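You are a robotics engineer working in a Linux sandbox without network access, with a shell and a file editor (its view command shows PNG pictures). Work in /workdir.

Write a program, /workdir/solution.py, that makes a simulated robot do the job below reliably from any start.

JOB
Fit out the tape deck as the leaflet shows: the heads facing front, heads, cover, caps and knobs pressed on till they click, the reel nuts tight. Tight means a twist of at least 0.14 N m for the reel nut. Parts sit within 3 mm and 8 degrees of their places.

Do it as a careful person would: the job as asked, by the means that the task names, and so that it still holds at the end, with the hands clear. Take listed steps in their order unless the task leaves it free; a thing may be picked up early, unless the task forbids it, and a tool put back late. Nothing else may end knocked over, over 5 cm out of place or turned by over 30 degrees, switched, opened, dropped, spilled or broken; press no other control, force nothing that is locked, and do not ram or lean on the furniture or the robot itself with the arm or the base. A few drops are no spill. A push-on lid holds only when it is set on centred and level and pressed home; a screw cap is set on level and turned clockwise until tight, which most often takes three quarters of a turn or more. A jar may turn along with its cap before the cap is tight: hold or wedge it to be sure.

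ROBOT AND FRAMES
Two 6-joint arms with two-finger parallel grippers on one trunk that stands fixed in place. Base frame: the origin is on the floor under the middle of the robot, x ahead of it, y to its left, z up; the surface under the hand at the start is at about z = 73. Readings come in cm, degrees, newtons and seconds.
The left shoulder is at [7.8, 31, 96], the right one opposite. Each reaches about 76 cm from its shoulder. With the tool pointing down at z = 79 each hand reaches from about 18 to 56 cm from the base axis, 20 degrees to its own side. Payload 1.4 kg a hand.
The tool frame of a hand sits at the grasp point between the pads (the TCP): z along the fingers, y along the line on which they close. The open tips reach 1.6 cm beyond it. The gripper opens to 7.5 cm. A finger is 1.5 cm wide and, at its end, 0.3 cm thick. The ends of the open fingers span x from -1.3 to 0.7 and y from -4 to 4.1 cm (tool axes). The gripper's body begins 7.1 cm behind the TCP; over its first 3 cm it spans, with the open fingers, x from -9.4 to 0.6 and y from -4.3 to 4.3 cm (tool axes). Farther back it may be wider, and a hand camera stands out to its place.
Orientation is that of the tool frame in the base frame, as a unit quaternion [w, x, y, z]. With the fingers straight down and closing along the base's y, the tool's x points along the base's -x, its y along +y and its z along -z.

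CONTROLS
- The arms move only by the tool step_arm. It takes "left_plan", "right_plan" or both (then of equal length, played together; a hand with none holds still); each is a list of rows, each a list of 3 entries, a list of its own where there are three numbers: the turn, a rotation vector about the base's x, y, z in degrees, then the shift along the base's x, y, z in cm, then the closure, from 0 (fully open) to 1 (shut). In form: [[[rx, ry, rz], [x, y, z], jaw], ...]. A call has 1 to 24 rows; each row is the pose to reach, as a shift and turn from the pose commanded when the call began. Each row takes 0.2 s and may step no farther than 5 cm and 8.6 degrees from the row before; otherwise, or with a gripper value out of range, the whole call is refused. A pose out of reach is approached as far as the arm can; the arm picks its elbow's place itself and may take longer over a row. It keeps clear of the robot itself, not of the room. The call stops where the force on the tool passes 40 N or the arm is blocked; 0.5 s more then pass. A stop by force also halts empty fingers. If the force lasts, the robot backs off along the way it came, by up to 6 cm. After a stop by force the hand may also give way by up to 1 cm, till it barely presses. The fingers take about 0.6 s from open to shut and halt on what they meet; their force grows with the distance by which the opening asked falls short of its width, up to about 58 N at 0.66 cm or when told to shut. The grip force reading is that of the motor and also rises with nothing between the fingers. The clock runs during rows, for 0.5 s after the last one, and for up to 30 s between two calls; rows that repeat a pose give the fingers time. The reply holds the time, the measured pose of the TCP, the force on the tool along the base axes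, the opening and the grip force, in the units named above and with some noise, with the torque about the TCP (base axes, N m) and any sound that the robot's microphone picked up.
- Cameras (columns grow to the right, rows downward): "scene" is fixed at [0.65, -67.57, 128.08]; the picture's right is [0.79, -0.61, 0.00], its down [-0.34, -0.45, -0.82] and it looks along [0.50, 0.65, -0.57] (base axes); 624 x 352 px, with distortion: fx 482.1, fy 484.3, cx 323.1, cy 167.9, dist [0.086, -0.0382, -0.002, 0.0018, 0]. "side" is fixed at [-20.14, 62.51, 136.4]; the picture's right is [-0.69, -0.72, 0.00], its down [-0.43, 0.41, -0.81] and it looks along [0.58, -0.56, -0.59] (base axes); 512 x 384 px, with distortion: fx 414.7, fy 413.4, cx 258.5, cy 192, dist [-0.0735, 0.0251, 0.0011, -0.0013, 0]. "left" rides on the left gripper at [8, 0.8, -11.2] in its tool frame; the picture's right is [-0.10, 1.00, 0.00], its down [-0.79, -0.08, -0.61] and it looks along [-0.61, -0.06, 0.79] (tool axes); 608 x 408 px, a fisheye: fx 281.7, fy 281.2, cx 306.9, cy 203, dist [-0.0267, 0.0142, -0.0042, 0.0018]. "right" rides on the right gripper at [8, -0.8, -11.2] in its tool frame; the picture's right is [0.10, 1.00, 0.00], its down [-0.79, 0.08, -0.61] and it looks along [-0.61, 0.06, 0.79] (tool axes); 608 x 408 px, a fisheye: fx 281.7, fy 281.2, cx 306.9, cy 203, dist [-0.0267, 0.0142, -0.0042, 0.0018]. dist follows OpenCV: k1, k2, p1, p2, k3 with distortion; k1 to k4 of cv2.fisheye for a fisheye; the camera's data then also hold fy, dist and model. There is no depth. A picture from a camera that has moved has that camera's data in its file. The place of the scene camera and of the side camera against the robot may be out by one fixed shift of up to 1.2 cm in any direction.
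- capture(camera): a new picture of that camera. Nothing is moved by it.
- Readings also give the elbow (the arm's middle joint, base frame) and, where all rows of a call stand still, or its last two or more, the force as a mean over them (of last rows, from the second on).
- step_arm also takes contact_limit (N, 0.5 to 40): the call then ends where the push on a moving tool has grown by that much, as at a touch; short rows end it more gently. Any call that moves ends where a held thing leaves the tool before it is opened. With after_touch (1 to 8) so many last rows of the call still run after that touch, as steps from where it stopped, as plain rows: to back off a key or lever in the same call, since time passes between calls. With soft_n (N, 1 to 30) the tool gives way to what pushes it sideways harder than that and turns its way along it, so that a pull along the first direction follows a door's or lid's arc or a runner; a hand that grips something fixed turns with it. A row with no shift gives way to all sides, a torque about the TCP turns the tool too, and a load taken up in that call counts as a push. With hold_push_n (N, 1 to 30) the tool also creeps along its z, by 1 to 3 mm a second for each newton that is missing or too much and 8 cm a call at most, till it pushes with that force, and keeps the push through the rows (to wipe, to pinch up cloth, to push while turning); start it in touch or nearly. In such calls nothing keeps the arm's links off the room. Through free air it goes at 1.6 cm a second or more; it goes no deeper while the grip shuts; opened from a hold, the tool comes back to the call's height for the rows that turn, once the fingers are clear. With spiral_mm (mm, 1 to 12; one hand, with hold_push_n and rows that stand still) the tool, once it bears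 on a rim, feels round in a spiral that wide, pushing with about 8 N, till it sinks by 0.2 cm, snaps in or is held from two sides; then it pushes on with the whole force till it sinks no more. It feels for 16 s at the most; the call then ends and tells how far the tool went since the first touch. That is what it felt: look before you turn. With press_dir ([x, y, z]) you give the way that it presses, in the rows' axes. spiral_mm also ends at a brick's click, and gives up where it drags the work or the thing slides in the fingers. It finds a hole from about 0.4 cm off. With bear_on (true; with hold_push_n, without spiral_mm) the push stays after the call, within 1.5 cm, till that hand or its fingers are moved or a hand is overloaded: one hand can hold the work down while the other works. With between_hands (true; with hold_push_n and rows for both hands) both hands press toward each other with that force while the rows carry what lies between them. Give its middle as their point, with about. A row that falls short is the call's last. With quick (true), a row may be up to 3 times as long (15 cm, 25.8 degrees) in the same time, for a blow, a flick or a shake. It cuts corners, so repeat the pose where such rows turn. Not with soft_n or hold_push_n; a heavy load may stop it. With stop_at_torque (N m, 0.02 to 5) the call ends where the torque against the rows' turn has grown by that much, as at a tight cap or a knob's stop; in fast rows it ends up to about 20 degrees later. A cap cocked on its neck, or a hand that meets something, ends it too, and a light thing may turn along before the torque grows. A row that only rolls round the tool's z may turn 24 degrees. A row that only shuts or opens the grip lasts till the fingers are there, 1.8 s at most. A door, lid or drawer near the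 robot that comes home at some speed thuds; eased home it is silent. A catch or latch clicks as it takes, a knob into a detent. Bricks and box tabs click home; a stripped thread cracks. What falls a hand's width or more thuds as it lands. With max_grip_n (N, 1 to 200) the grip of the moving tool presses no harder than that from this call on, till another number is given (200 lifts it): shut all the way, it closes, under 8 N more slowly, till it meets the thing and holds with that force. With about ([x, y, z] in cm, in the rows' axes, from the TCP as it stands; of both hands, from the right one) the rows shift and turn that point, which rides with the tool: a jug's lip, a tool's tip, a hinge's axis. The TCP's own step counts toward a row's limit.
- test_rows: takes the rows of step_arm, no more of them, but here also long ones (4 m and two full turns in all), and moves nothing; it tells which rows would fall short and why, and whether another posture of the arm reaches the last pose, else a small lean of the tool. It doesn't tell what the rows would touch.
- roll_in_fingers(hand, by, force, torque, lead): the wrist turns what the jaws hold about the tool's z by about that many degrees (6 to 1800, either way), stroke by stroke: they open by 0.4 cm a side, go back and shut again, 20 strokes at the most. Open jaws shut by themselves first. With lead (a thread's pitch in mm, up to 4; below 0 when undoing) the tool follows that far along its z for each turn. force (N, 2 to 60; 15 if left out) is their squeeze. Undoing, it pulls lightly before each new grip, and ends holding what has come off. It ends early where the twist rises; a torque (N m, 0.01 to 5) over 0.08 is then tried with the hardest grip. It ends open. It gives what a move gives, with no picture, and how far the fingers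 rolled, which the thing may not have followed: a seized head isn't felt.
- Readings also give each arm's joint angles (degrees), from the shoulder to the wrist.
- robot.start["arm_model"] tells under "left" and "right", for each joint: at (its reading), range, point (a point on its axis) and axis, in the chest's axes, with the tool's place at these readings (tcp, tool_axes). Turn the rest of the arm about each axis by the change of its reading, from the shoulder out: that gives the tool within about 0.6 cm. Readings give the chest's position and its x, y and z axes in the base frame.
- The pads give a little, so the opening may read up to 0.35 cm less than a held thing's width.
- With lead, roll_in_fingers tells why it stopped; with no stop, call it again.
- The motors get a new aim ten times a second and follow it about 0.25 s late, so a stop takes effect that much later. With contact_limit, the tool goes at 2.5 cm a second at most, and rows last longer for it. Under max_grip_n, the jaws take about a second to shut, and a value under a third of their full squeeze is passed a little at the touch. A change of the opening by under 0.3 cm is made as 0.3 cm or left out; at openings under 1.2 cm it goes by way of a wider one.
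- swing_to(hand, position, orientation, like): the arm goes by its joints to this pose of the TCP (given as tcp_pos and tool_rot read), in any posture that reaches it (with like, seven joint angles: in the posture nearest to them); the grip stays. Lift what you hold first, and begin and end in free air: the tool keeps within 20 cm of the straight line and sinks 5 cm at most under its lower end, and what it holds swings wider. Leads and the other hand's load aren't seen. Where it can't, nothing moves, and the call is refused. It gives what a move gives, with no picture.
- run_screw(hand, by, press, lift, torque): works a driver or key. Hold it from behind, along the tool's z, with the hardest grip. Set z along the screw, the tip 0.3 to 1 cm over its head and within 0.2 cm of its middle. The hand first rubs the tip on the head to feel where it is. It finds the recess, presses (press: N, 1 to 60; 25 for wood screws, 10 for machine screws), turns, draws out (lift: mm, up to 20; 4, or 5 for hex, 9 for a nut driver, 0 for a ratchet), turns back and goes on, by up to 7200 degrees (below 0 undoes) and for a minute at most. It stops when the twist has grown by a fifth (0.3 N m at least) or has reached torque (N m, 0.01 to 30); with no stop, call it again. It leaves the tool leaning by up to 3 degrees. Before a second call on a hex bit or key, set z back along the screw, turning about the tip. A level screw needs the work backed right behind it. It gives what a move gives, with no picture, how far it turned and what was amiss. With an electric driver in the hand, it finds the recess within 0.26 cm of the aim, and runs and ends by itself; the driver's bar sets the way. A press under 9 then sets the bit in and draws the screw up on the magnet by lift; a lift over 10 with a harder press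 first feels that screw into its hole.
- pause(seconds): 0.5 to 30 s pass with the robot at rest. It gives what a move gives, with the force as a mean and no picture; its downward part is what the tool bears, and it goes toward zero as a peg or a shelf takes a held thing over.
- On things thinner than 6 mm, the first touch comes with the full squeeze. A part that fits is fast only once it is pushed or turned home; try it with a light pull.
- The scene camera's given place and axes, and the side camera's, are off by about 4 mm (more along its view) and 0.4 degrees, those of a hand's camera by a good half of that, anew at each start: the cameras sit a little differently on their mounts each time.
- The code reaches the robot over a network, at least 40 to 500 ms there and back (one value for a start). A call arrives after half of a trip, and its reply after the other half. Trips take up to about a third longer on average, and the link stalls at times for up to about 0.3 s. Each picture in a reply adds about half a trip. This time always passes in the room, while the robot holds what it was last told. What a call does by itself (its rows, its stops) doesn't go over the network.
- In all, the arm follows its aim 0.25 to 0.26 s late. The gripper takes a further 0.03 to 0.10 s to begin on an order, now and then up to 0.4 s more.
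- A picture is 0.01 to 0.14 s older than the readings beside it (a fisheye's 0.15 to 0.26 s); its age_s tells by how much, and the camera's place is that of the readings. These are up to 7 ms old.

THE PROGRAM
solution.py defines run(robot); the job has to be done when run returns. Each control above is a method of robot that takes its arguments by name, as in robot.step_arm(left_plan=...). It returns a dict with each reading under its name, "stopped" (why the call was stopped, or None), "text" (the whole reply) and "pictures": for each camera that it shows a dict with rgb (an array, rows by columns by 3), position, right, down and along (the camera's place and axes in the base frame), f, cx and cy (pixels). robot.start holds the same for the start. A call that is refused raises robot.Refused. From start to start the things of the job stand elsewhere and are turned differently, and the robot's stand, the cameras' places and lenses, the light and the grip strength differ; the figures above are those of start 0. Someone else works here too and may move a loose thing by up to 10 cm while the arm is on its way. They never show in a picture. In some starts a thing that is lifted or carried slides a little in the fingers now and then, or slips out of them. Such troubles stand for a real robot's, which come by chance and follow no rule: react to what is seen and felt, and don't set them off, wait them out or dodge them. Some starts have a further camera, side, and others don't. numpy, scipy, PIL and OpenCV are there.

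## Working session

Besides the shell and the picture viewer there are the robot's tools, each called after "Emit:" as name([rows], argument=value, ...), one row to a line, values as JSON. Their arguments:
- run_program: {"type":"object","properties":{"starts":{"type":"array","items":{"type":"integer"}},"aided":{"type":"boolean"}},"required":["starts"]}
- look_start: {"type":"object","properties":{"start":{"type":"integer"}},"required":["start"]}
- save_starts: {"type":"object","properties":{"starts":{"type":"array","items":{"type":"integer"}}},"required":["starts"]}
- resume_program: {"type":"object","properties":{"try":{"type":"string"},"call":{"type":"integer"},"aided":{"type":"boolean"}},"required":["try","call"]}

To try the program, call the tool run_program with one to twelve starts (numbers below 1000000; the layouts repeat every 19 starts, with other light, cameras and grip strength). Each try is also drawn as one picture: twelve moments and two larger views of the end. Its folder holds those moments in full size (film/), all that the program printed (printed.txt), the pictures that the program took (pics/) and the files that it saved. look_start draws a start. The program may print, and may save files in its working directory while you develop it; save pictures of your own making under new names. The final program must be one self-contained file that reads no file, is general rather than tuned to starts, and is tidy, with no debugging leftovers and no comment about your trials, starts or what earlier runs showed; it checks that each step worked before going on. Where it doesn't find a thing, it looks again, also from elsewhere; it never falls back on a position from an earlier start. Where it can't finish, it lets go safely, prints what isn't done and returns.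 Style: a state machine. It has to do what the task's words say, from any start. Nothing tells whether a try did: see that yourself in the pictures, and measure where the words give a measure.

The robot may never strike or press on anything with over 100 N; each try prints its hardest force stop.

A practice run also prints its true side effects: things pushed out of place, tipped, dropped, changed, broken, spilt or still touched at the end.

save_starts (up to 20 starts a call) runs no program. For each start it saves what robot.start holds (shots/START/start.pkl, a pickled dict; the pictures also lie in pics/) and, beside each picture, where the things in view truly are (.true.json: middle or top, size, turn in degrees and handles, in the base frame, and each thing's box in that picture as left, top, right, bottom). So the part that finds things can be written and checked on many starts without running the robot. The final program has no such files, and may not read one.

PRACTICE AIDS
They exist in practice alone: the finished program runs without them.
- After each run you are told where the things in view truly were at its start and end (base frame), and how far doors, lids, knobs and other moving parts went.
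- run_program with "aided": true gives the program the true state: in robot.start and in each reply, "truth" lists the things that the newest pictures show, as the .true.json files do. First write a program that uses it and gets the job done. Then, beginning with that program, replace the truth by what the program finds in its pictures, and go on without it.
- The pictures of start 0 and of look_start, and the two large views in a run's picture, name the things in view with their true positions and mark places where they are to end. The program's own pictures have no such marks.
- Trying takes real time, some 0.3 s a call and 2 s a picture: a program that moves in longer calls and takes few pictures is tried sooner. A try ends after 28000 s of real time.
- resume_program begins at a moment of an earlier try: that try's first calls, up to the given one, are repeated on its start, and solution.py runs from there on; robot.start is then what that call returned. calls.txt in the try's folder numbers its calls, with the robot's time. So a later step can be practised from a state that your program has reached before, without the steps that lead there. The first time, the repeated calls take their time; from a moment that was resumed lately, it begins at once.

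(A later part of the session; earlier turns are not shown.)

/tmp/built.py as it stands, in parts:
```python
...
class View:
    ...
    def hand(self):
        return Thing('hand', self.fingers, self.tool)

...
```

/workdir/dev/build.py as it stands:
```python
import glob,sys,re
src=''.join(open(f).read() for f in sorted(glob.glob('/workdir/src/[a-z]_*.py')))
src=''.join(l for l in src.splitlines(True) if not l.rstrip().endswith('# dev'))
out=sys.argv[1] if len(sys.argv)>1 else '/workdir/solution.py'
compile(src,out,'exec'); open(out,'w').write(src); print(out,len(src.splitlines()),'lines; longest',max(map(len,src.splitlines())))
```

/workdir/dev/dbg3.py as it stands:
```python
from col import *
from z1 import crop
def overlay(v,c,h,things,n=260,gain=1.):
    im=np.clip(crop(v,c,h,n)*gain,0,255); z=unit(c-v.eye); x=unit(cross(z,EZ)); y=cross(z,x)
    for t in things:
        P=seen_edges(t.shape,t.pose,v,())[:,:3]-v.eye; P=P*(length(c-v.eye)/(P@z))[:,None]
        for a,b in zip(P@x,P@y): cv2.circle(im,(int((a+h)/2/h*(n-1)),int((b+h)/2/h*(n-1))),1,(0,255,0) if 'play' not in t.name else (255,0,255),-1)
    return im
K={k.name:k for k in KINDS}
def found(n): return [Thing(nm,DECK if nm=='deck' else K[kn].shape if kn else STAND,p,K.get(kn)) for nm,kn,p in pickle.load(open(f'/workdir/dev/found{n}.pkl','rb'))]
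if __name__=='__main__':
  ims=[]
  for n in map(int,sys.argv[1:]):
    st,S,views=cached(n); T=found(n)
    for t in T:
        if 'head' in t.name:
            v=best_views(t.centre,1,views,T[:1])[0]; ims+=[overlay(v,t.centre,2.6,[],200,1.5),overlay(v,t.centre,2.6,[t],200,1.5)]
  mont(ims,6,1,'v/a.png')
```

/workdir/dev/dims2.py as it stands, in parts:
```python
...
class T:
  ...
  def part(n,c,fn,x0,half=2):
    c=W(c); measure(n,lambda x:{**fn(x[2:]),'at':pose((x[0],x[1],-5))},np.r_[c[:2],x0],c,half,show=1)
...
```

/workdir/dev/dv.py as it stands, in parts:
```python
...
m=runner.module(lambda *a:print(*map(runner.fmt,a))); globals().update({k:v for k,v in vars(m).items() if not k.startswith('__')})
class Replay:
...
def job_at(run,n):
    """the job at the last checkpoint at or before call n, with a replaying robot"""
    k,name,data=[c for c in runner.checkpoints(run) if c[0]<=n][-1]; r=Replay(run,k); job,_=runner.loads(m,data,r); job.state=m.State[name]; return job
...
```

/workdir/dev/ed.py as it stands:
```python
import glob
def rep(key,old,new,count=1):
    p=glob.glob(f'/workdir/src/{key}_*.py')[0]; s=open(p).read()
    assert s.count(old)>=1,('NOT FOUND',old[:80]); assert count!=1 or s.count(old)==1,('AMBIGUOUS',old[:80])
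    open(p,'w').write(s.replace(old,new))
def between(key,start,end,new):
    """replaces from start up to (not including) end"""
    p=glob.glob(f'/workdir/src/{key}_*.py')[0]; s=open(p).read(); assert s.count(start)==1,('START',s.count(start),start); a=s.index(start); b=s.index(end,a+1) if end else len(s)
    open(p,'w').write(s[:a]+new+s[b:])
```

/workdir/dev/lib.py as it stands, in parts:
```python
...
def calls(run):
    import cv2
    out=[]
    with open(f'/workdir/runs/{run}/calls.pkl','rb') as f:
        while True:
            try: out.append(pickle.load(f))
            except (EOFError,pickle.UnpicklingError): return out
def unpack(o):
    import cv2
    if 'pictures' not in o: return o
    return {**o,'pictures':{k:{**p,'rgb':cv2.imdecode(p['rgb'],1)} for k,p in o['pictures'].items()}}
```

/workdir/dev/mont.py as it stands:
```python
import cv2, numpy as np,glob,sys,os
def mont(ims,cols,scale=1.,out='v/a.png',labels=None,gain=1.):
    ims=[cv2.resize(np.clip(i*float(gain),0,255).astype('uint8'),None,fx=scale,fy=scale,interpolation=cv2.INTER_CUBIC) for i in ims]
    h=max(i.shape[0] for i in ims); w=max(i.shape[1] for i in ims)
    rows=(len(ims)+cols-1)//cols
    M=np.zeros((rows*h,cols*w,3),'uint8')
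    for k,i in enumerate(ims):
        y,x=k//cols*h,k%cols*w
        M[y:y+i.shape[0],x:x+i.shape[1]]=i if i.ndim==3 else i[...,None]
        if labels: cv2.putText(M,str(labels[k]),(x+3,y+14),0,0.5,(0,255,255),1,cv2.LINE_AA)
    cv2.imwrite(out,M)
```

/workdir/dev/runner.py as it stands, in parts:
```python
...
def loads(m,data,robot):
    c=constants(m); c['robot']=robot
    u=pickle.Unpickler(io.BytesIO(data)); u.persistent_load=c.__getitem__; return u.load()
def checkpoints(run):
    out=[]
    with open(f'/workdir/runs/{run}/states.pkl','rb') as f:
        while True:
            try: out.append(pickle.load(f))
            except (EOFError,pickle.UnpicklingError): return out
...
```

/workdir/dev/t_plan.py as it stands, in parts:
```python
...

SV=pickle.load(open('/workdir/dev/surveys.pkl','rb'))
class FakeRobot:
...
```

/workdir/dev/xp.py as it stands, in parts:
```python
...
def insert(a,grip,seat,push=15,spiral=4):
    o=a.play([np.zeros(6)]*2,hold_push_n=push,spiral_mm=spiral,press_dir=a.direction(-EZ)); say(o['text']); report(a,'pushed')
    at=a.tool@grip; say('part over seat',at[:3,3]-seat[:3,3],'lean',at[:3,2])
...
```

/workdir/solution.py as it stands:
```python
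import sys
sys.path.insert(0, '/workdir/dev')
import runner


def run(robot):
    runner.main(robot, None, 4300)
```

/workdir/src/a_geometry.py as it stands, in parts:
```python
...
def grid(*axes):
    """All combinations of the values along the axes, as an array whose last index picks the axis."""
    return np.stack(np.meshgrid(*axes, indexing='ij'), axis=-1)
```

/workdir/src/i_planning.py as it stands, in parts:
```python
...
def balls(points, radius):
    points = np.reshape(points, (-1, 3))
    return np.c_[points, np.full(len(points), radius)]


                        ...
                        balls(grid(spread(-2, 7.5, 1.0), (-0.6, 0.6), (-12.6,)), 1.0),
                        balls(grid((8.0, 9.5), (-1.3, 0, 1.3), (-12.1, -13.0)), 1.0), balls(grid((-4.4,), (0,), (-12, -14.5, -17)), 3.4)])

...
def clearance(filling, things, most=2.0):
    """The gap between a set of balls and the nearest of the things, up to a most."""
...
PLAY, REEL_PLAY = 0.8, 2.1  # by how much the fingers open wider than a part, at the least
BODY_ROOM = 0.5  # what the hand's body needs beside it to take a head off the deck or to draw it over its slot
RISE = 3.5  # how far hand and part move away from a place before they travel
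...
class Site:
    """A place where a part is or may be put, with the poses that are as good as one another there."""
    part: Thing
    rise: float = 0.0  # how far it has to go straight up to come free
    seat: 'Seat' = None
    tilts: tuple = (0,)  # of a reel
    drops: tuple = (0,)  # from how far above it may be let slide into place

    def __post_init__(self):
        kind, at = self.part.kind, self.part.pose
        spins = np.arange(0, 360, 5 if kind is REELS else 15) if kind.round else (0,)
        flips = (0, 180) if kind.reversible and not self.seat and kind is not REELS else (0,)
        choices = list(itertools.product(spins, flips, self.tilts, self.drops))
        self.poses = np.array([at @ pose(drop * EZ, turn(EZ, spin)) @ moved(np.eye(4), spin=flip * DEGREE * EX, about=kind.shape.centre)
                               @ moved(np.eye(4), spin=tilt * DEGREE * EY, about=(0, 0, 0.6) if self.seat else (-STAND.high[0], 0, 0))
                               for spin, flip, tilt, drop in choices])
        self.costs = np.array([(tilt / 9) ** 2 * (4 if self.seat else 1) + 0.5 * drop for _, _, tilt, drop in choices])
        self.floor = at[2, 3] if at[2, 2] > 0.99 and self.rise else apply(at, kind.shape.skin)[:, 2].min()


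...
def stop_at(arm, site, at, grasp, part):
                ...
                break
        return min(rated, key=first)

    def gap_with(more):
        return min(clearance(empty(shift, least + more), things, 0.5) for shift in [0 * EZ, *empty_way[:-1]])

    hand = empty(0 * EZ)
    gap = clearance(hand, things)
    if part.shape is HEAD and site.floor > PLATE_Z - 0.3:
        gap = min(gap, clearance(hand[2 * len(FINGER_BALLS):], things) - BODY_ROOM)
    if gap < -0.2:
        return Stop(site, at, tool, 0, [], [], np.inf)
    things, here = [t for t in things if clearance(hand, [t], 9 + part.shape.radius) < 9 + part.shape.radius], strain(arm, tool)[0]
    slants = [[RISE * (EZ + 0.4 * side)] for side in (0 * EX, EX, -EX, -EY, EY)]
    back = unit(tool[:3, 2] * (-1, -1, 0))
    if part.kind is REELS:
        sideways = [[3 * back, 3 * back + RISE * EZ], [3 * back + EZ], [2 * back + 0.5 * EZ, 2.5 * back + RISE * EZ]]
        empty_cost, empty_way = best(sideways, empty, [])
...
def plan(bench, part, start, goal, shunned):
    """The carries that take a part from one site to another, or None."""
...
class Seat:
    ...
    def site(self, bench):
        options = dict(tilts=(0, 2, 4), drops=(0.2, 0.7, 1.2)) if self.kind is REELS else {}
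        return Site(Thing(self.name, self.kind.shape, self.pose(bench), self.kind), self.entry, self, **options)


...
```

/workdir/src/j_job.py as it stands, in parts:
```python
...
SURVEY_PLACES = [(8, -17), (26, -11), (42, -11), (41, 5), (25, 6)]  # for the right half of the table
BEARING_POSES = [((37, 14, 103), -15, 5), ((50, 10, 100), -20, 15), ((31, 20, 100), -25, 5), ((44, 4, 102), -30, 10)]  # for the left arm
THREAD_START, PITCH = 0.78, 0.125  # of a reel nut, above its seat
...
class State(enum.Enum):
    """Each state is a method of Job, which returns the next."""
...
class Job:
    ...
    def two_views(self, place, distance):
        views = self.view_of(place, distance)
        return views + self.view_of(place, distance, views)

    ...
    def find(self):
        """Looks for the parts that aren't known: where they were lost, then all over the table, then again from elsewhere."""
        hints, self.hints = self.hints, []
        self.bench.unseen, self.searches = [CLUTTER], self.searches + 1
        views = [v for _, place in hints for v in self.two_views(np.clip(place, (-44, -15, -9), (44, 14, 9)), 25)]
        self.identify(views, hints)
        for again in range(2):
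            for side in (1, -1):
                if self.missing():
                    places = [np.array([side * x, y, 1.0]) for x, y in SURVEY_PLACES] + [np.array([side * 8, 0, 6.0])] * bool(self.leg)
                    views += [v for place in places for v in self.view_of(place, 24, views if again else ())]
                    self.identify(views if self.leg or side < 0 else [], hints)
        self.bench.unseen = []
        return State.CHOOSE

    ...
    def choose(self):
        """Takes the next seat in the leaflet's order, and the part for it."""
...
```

```bash
cd /workdir && cat > /tmp/e2.py <<'E'
import sys; sys.path.insert(0,'/workdir/dev')
from ed import *
rep('i',"    if part.shape is HEAD and site.floor > PLATE_Z - 0.3:\n        gap = min(gap, clearance(hand[2 * len(FINGER_BALLS):], things) - BODY_ROOM)","    if site.seat and part.shape is HEAD:\n        gap = min(gap, clearance(hand[2 * len(FINGER_BALLS):], things) - SWEEP_ROOM)")
rep('i',"BODY_ROOM = 0.5  # what the hand's body needs beside it to take a head off the deck or to draw it over its slot","SWEEP_ROOM = 0.5  # what the hand's body needs beside it to draw a head over its slot")
E
python /tmp/e2.py; cd dev; T(){ (python t_plan.py "range(9)" 0 1 2 3 4 5 6 7 8 9 >/tmp/$1a.txt 2>&1 & python t_plan.py "range(9)" 10 11 12 13 14 15 16 17 18 > /tmp/$1b.txt 2>&1; wait); cat /tmp/$1a.txt /tmp/$1b.txt | sed 's/ [0-9.]*s / /; s/^\([0-9]*\) [0-9]*s.*/L\1/' > /tmp/$1.txt; }; T q0
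python - <<'E'
import sys; sys.path.insert(0,'/workdir/dev')
from ed import *
rep('i',"""                        balls(grid((8.0, 9.5), (-1.3, 0, 1.3), (-12.1, -13.0)), 1.0), balls(grid((-4.4,), (0,), (-12, -14.5, -17)), 3.4)])""","""                        balls(grid((8.0, 9.5), (-1.3, 0, 1.3), (-12.1, -13.0)), 1.0), balls(grid((8.5,), (-1.3, 0, 1.3), (-11.3,)), 1.0),
                        balls(grid((-4.4,), (0,), (-12, -14.5, -17)), 3.4)])""")
E
T q1; diff /tmp/q0.txt /tmp/q1.txt | cut -c1-200
```

```text
75c75
<   erase head [-24.  -9.] T90: 14.2 l w2.61 h-12 t30 c0.7 > h0 t30 c0.4 [-14.   3.] | r w1.97 h90 t60 c0.4 > h-0 t-30 c0.3  
---
>   erase head [-24.  -9.] T90: 15.3 l w2.61 h-12 t40 c2.6 > h60 t40 c0.0 [ 13. -10.] | r w1.97 h150 t60 c0.2 > h-0 t-30 c0.3  
83c83
<   head cover [40. -7.] T0: 8.8 r w3.18 h90 t10 c0.0 > h-0 t10 c0.0 [ 27. -11.] | r w3.18 h-180 t50 c0.0 > h180 t50 c0.4  
---
>   head cover [40. -7.] T0: 10.3 r w3.18 h90 t10 c0.0 > h-0 t10 c0.0 [ 27. -11.] | r w3.18 h-0 t-30 c0.0 > h-0 t-30 c0.2  
```

```bash
cd /workdir && grep -h "plan cover" runs/02[23]_start*/log.txt | sed 's/.*(\(left\|right\) 3.18 h[^]]*\] \(h[^ ]* t[^ ]*\) c[0-9.]* ))/\1 \2/' | grep -v plan | sort | uniq -c | paste -sd';' | sed 's/  */ /g'; cat > /tmp/d5.py <<'E'
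import sys; sys.path.insert(0,'/workdir/dev')
from dv import *
for run,name in [a.split(':') for a in sys.argv[1:]]:
    line=[l for l in open(f'/workdir/runs/{run}/log.txt') if '== PLAN '+name in l][0]; n=int(line.split()[0])
    job=job_at(run,n); r=job.robot
    m.note=lambda *a:None
    while not (job.state.name=='PLAN' and job.seat.name.startswith(name)): job.state=getattr(job,job.state.value)()
    m.note=lambda *a:a[0]=='plan' and print(run,*map(runner.fmt,a))
    job.plan()
E
cd dev; python /tmp/d5.py 023_start2068:erase 023_start2061:erase 2>&1 | tail -5 | cut -c1-260 & python /tmp/d5.py "023_start2069:head" "022_start2050:head" 2>&1 | tail -5 | cut -c1-260; wait; grep -h "plan erase" ../runs/023_start2061/log.txt | cut -c1-260;  grep -h "plan cover" ../runs/022_start2050/log.txt | cut -c1-260
```

```text
 1 left h-0 t-0; 7 left h-0 t30; 6 left h-0 t40; 1 left h0 t-0; 3 left h0 t30; 4 left h86 t-0; 2 left h87 t-0; 3 right h-0 t-0; 1 right h-0 t-10; 2 right h180 t10; 9 right h180 t20; 5 right h180 t50; 3 right h91 t10
023_start2069 plan cover 7.80 ((right 3.18 h0 t-30 c0.0 [ 27. -11.] h-0 t-30 c0.2 ))
022_start2050 plan cover 7.60 ((right 3.18 h-1 t-30 c0.0 [ 27. -11.] h-0 t-30 c0.2 ))
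023_start2068 plan erase head 10.60 ((left 1.97 h89 t30 c0.1 [-14.   3.] h90 t30 c0.1 [-4.  2.]) (right 1.97 h90 t60 c0.2 [-4.  2.] h-0 t-30 c0.3 ))
023_start2061 plan erase head 15.50 ((left 1.97 h5 t50 c1.7 [-26. -11.] h-0 t50 c0.3 [ 13. -10.]) (right 1.97 h-0 t-50 c0.2 [ 13. -10.] h-180 t40 c0.0 ))
  35 plan erase head 14.50 ((left 1.97 h9 t50 c0.7 [-26. -11.] h-0 t50 c0.3 [ 13. -10.]) (right 1.97 h-0 t-50 c0.2 [ 13. -10.] h-180 t40 c0.0 ))
  54 plan erase head 14.70 ((left 1.97 h-175 t10 c0.7 [-26. -11.] h90 t10 c0.0 [-22.  -4.]) (left 1.97 h90 t30 c0.0 [-22.  -4.] h90 t30 c0.0 [-14.   3.]) (right 1.97 h90 t60 c0.4 [-14.   3.] h0 t-30 c0.3 ))
  70 plan erase head 10.10 ((left 1.97 h89 t30 c0.0 [-22.  -4.] h90 t30 c0.0 [-14.   3.]) (right 1.97 h90 t60 c0.4 [-14.   3.] h0 t-30 c0.3 ))
  85 plan erase head 6.70 ((right 1.97 h90 t60 c0.5 [-14.   3.] h0 t-30 c0.3 ))
 298 plan cover 8.80 ((right 3.18 h90 t10 c0.0 [40. -7.] h-0 t10 c0.0 [ 27. -11.]) (right 3.18 h-180 t50 c0.0 [ 27. -11.] h180 t50 c0.5 ))
 314 plan cover 5.90 ((right 3.18 h179 t50 c0.0 [ 27. -11.] h180 t50 c0.5 ))
```

```bash
cd /workdir && python - <<'E'
import sys; sys.path.insert(0,'/workdir/dev')
from ed import *
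rep('j',"self.two_views(np.clip(place, (-44, -15, -9), (44, 14, 9)), 25)","self.two_views(np.clip(place, *VIEW_LIMITS), 25)")
rep('j',"BEARING_POSES = ","VIEW_LIMITS = (-44, -15, -1), (44, 14, 10)  # of the places at which a camera is aimed in a search\nBEARING_POSES = ")
E
cat > /tmp/d5.py <<'E'
import sys; sys.path.insert(0,'/workdir/dev')
from dv import *
for run,name in [a.split(':') for a in sys.argv[1:]]:
    line=[l for l in open(f'/workdir/runs/{run}/log.txt') if '== PLAN '+name in l][0]; n=int(line.split()[0])
    k,nm,data=[c for c in runner.checkpoints(run) if c[0]==n][0]; job,_=runner.loads(m,data,Replay(run,k)); job.state=m.State[nm]; print(n,k,nm)
    if nm!='PLAN': job.choose()
    m.note=lambda *a:a[0]=='plan' and print(run,*map(runner.fmt,a))
    job.plan()
E
cd dev; python /tmp/d5.py 023_start2068:erase 2>&1 | tail -5 | cut -c1-260 & python /tmp/d5.py "023_start2069:head" 2>&1 | tail -5 | cut -c1-260; wait
```

```text
285 285 CHOOSE
023_start2069 plan cover 10.70 ((right 3.18 h90 t10 c0.0 [40. -7.] h-0 t10 c0.0 [ 27. -11.]) (right 3.18 h-0 t-30 c0.0 [ 27. -11.] h-0 t-30 c0.2 ))
38 38 CHOOSE
023_start2068 plan erase head 15.00 ((left 2.61 h-12 t40 c2.2 [-24.  -8.] h60 t40 c0.1 [ 13. -10.]) (right 1.97 h150 t60 c0.2 [ 13. -10.] h-0 t-30 c0.3 ))
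```

```bash
cd /workdir && cp solution.py dev/stub.py && python dev/build.py && python dev/lint.py | cut -c1-150 && cat > /tmp/smoke.py <<'E'
import sys,time,importlib.util; sys.path.insert(0,'/workdir/dev')
import lib
spec=importlib.util.spec_from_file_location('solution','/workdir/solution.py'); S=importlib.util.module_from_spec(spec); spec.loader.exec_module(S)
S.time.sleep=lambda s:None
class Replay:
    class Refused(Exception): pass
    def __init__(s,run): s.c=lib.calls(run); s.n=0; s.start=lib.unpack(s.c[0][2])
    def __getattr__(s,name):
        def call(**kw):
            s.n+=1; assert s.c[s.n][0]==name,(s.n,name,s.c[s.n][0]); return lib.unpack(s.c[s.n][2])
        return call
r=Replay(sys.argv[1]); t=time.time()
try: S.run(r)
except AssertionError as e: print('diverged',e)
print(sys.argv[1],r.n,len(r.c),round(time.time()-t))
E
(timeout 200 python /tmp/smoke.py 023_start2060 2>&1 | tail -4 & timeout 200 python /tmp/smoke.py 023_start2063 2>&1 | tail -4; wait); python dev/ends.py 023 2064 2083 2052 2054 2059 2061 2063 2070 2060 2069 2065
```

```text
/workdir/solution.py 2652 lines; longest 140
/tmp/built.py 2652 lines; longest 140
unused globals []
unused attrs ['press', 'enter', 'drag', 'tighten', 'pick', 'orient', 'plan', 'choose', 'check', 'push_home', 'release', 'recover']
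unknown self attrs {'HEIGHTS', 'USUAL', 'DOUBT', 'SCATTER', 'STEP'}
    ns = sys.modules.get(cls.__module__).__dict__
         ^^^^^^^^^^^^^^^^^^^^^^^^^^^^^^^^^^^^^^^^
AttributeError: 'NoneType' object has no attribute '__dict__'. Did you mean: '__dir__'?
    ns = sys.modules.get(cls.__module__).__dict__
         ^^^^^^^^^^^^^^^^^^^^^^^^^^^^^^^^^^^^^^^^
AttributeError: 'NoneType' object has no attribute '__dict__'. Did you mean: '__dir__'?
```

View /workdir/v/a.png

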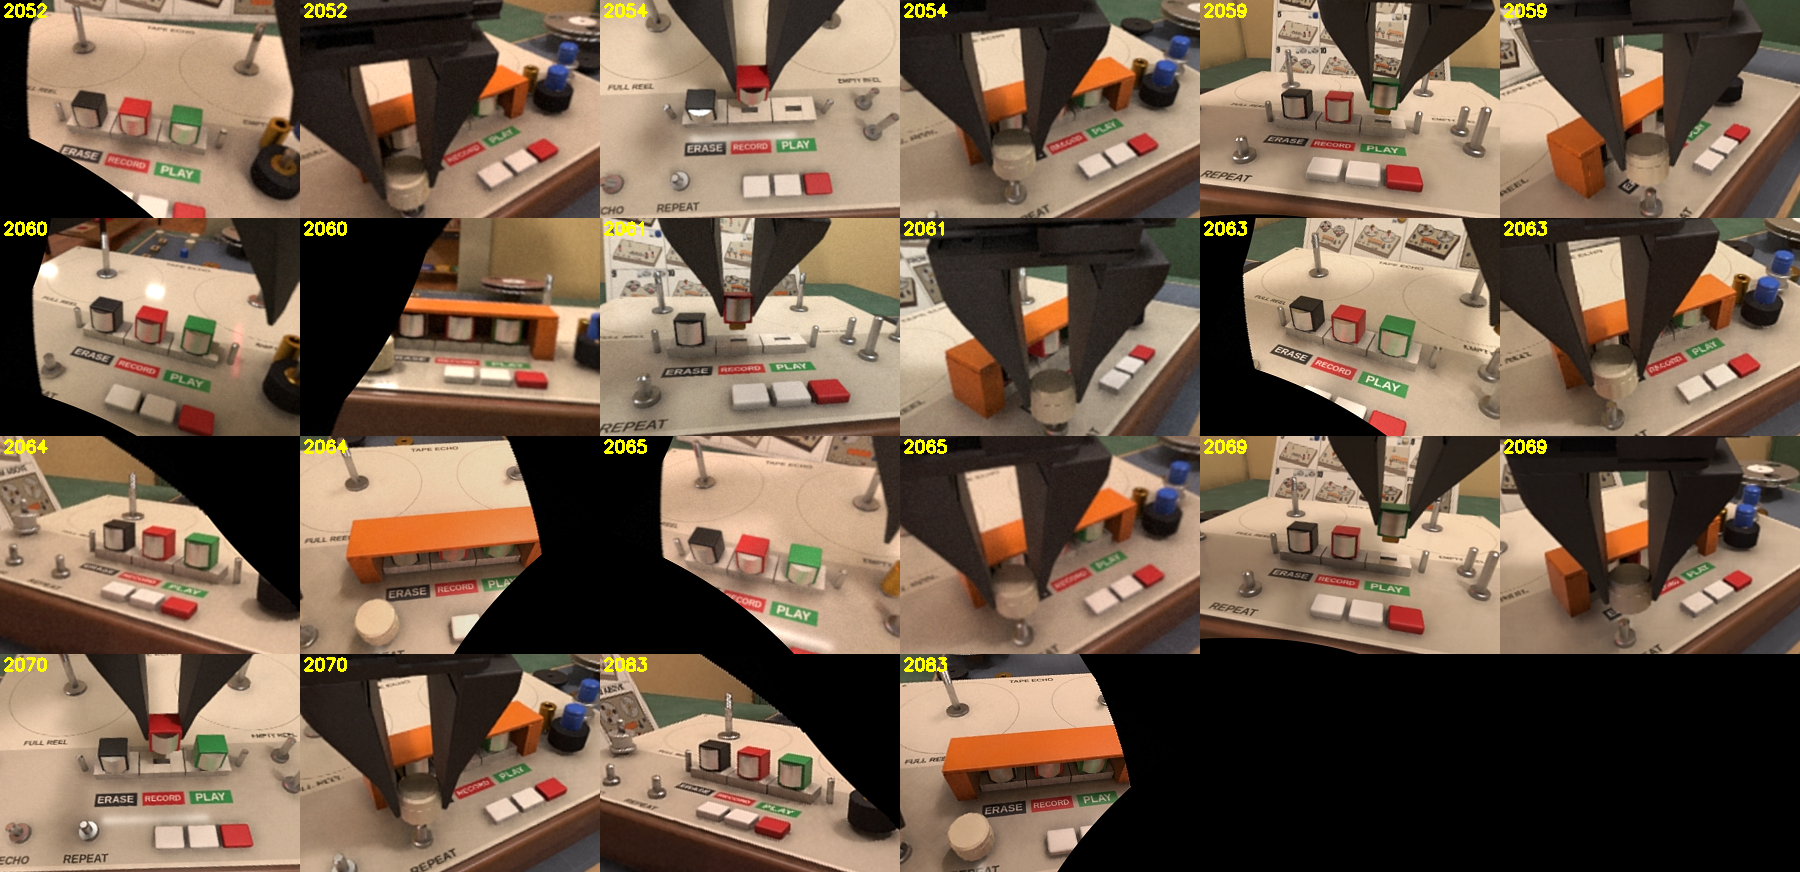

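```bash
cd /workdir && grep -n "^    [a-z_]*: '" src/*.py; python - <<'E'
import sys; sys.path.insert(0,'/workdir/dev')
from ed import *
rep('i',"    seat: 'Seat' = None\n","    seat: object = None  # the Seat, if the part is to stay there\n")
E
python dev/build.py; (timeout 240 python /tmp/smoke.py 023_start2060 2>&1 | tail -4 & timeout 240 python /tmp/smoke.py 023_start2063 2>&1 | tail -4; wait); python - <<'E'
g={'__name__':'whatever'}; exec(compile(open('/workdir/solution.py').read(),'solution.py','exec'),g); print('exec ok')
g={}; exec(open('/workdir/solution.py').read(),g); print('exec bare ok')
E
```

```text
src/i_planning.py:202:    seat: 'Seat' = None
/workdir/solution.py 2652 lines; longest 140
Setback: the reel nut has moved in the fingers.
The tape deck is fitted out.
023_start2063 667 668 103
The tape deck is fitted out.
023_start2060 622 623 106
exec ok
exec bare ok
```

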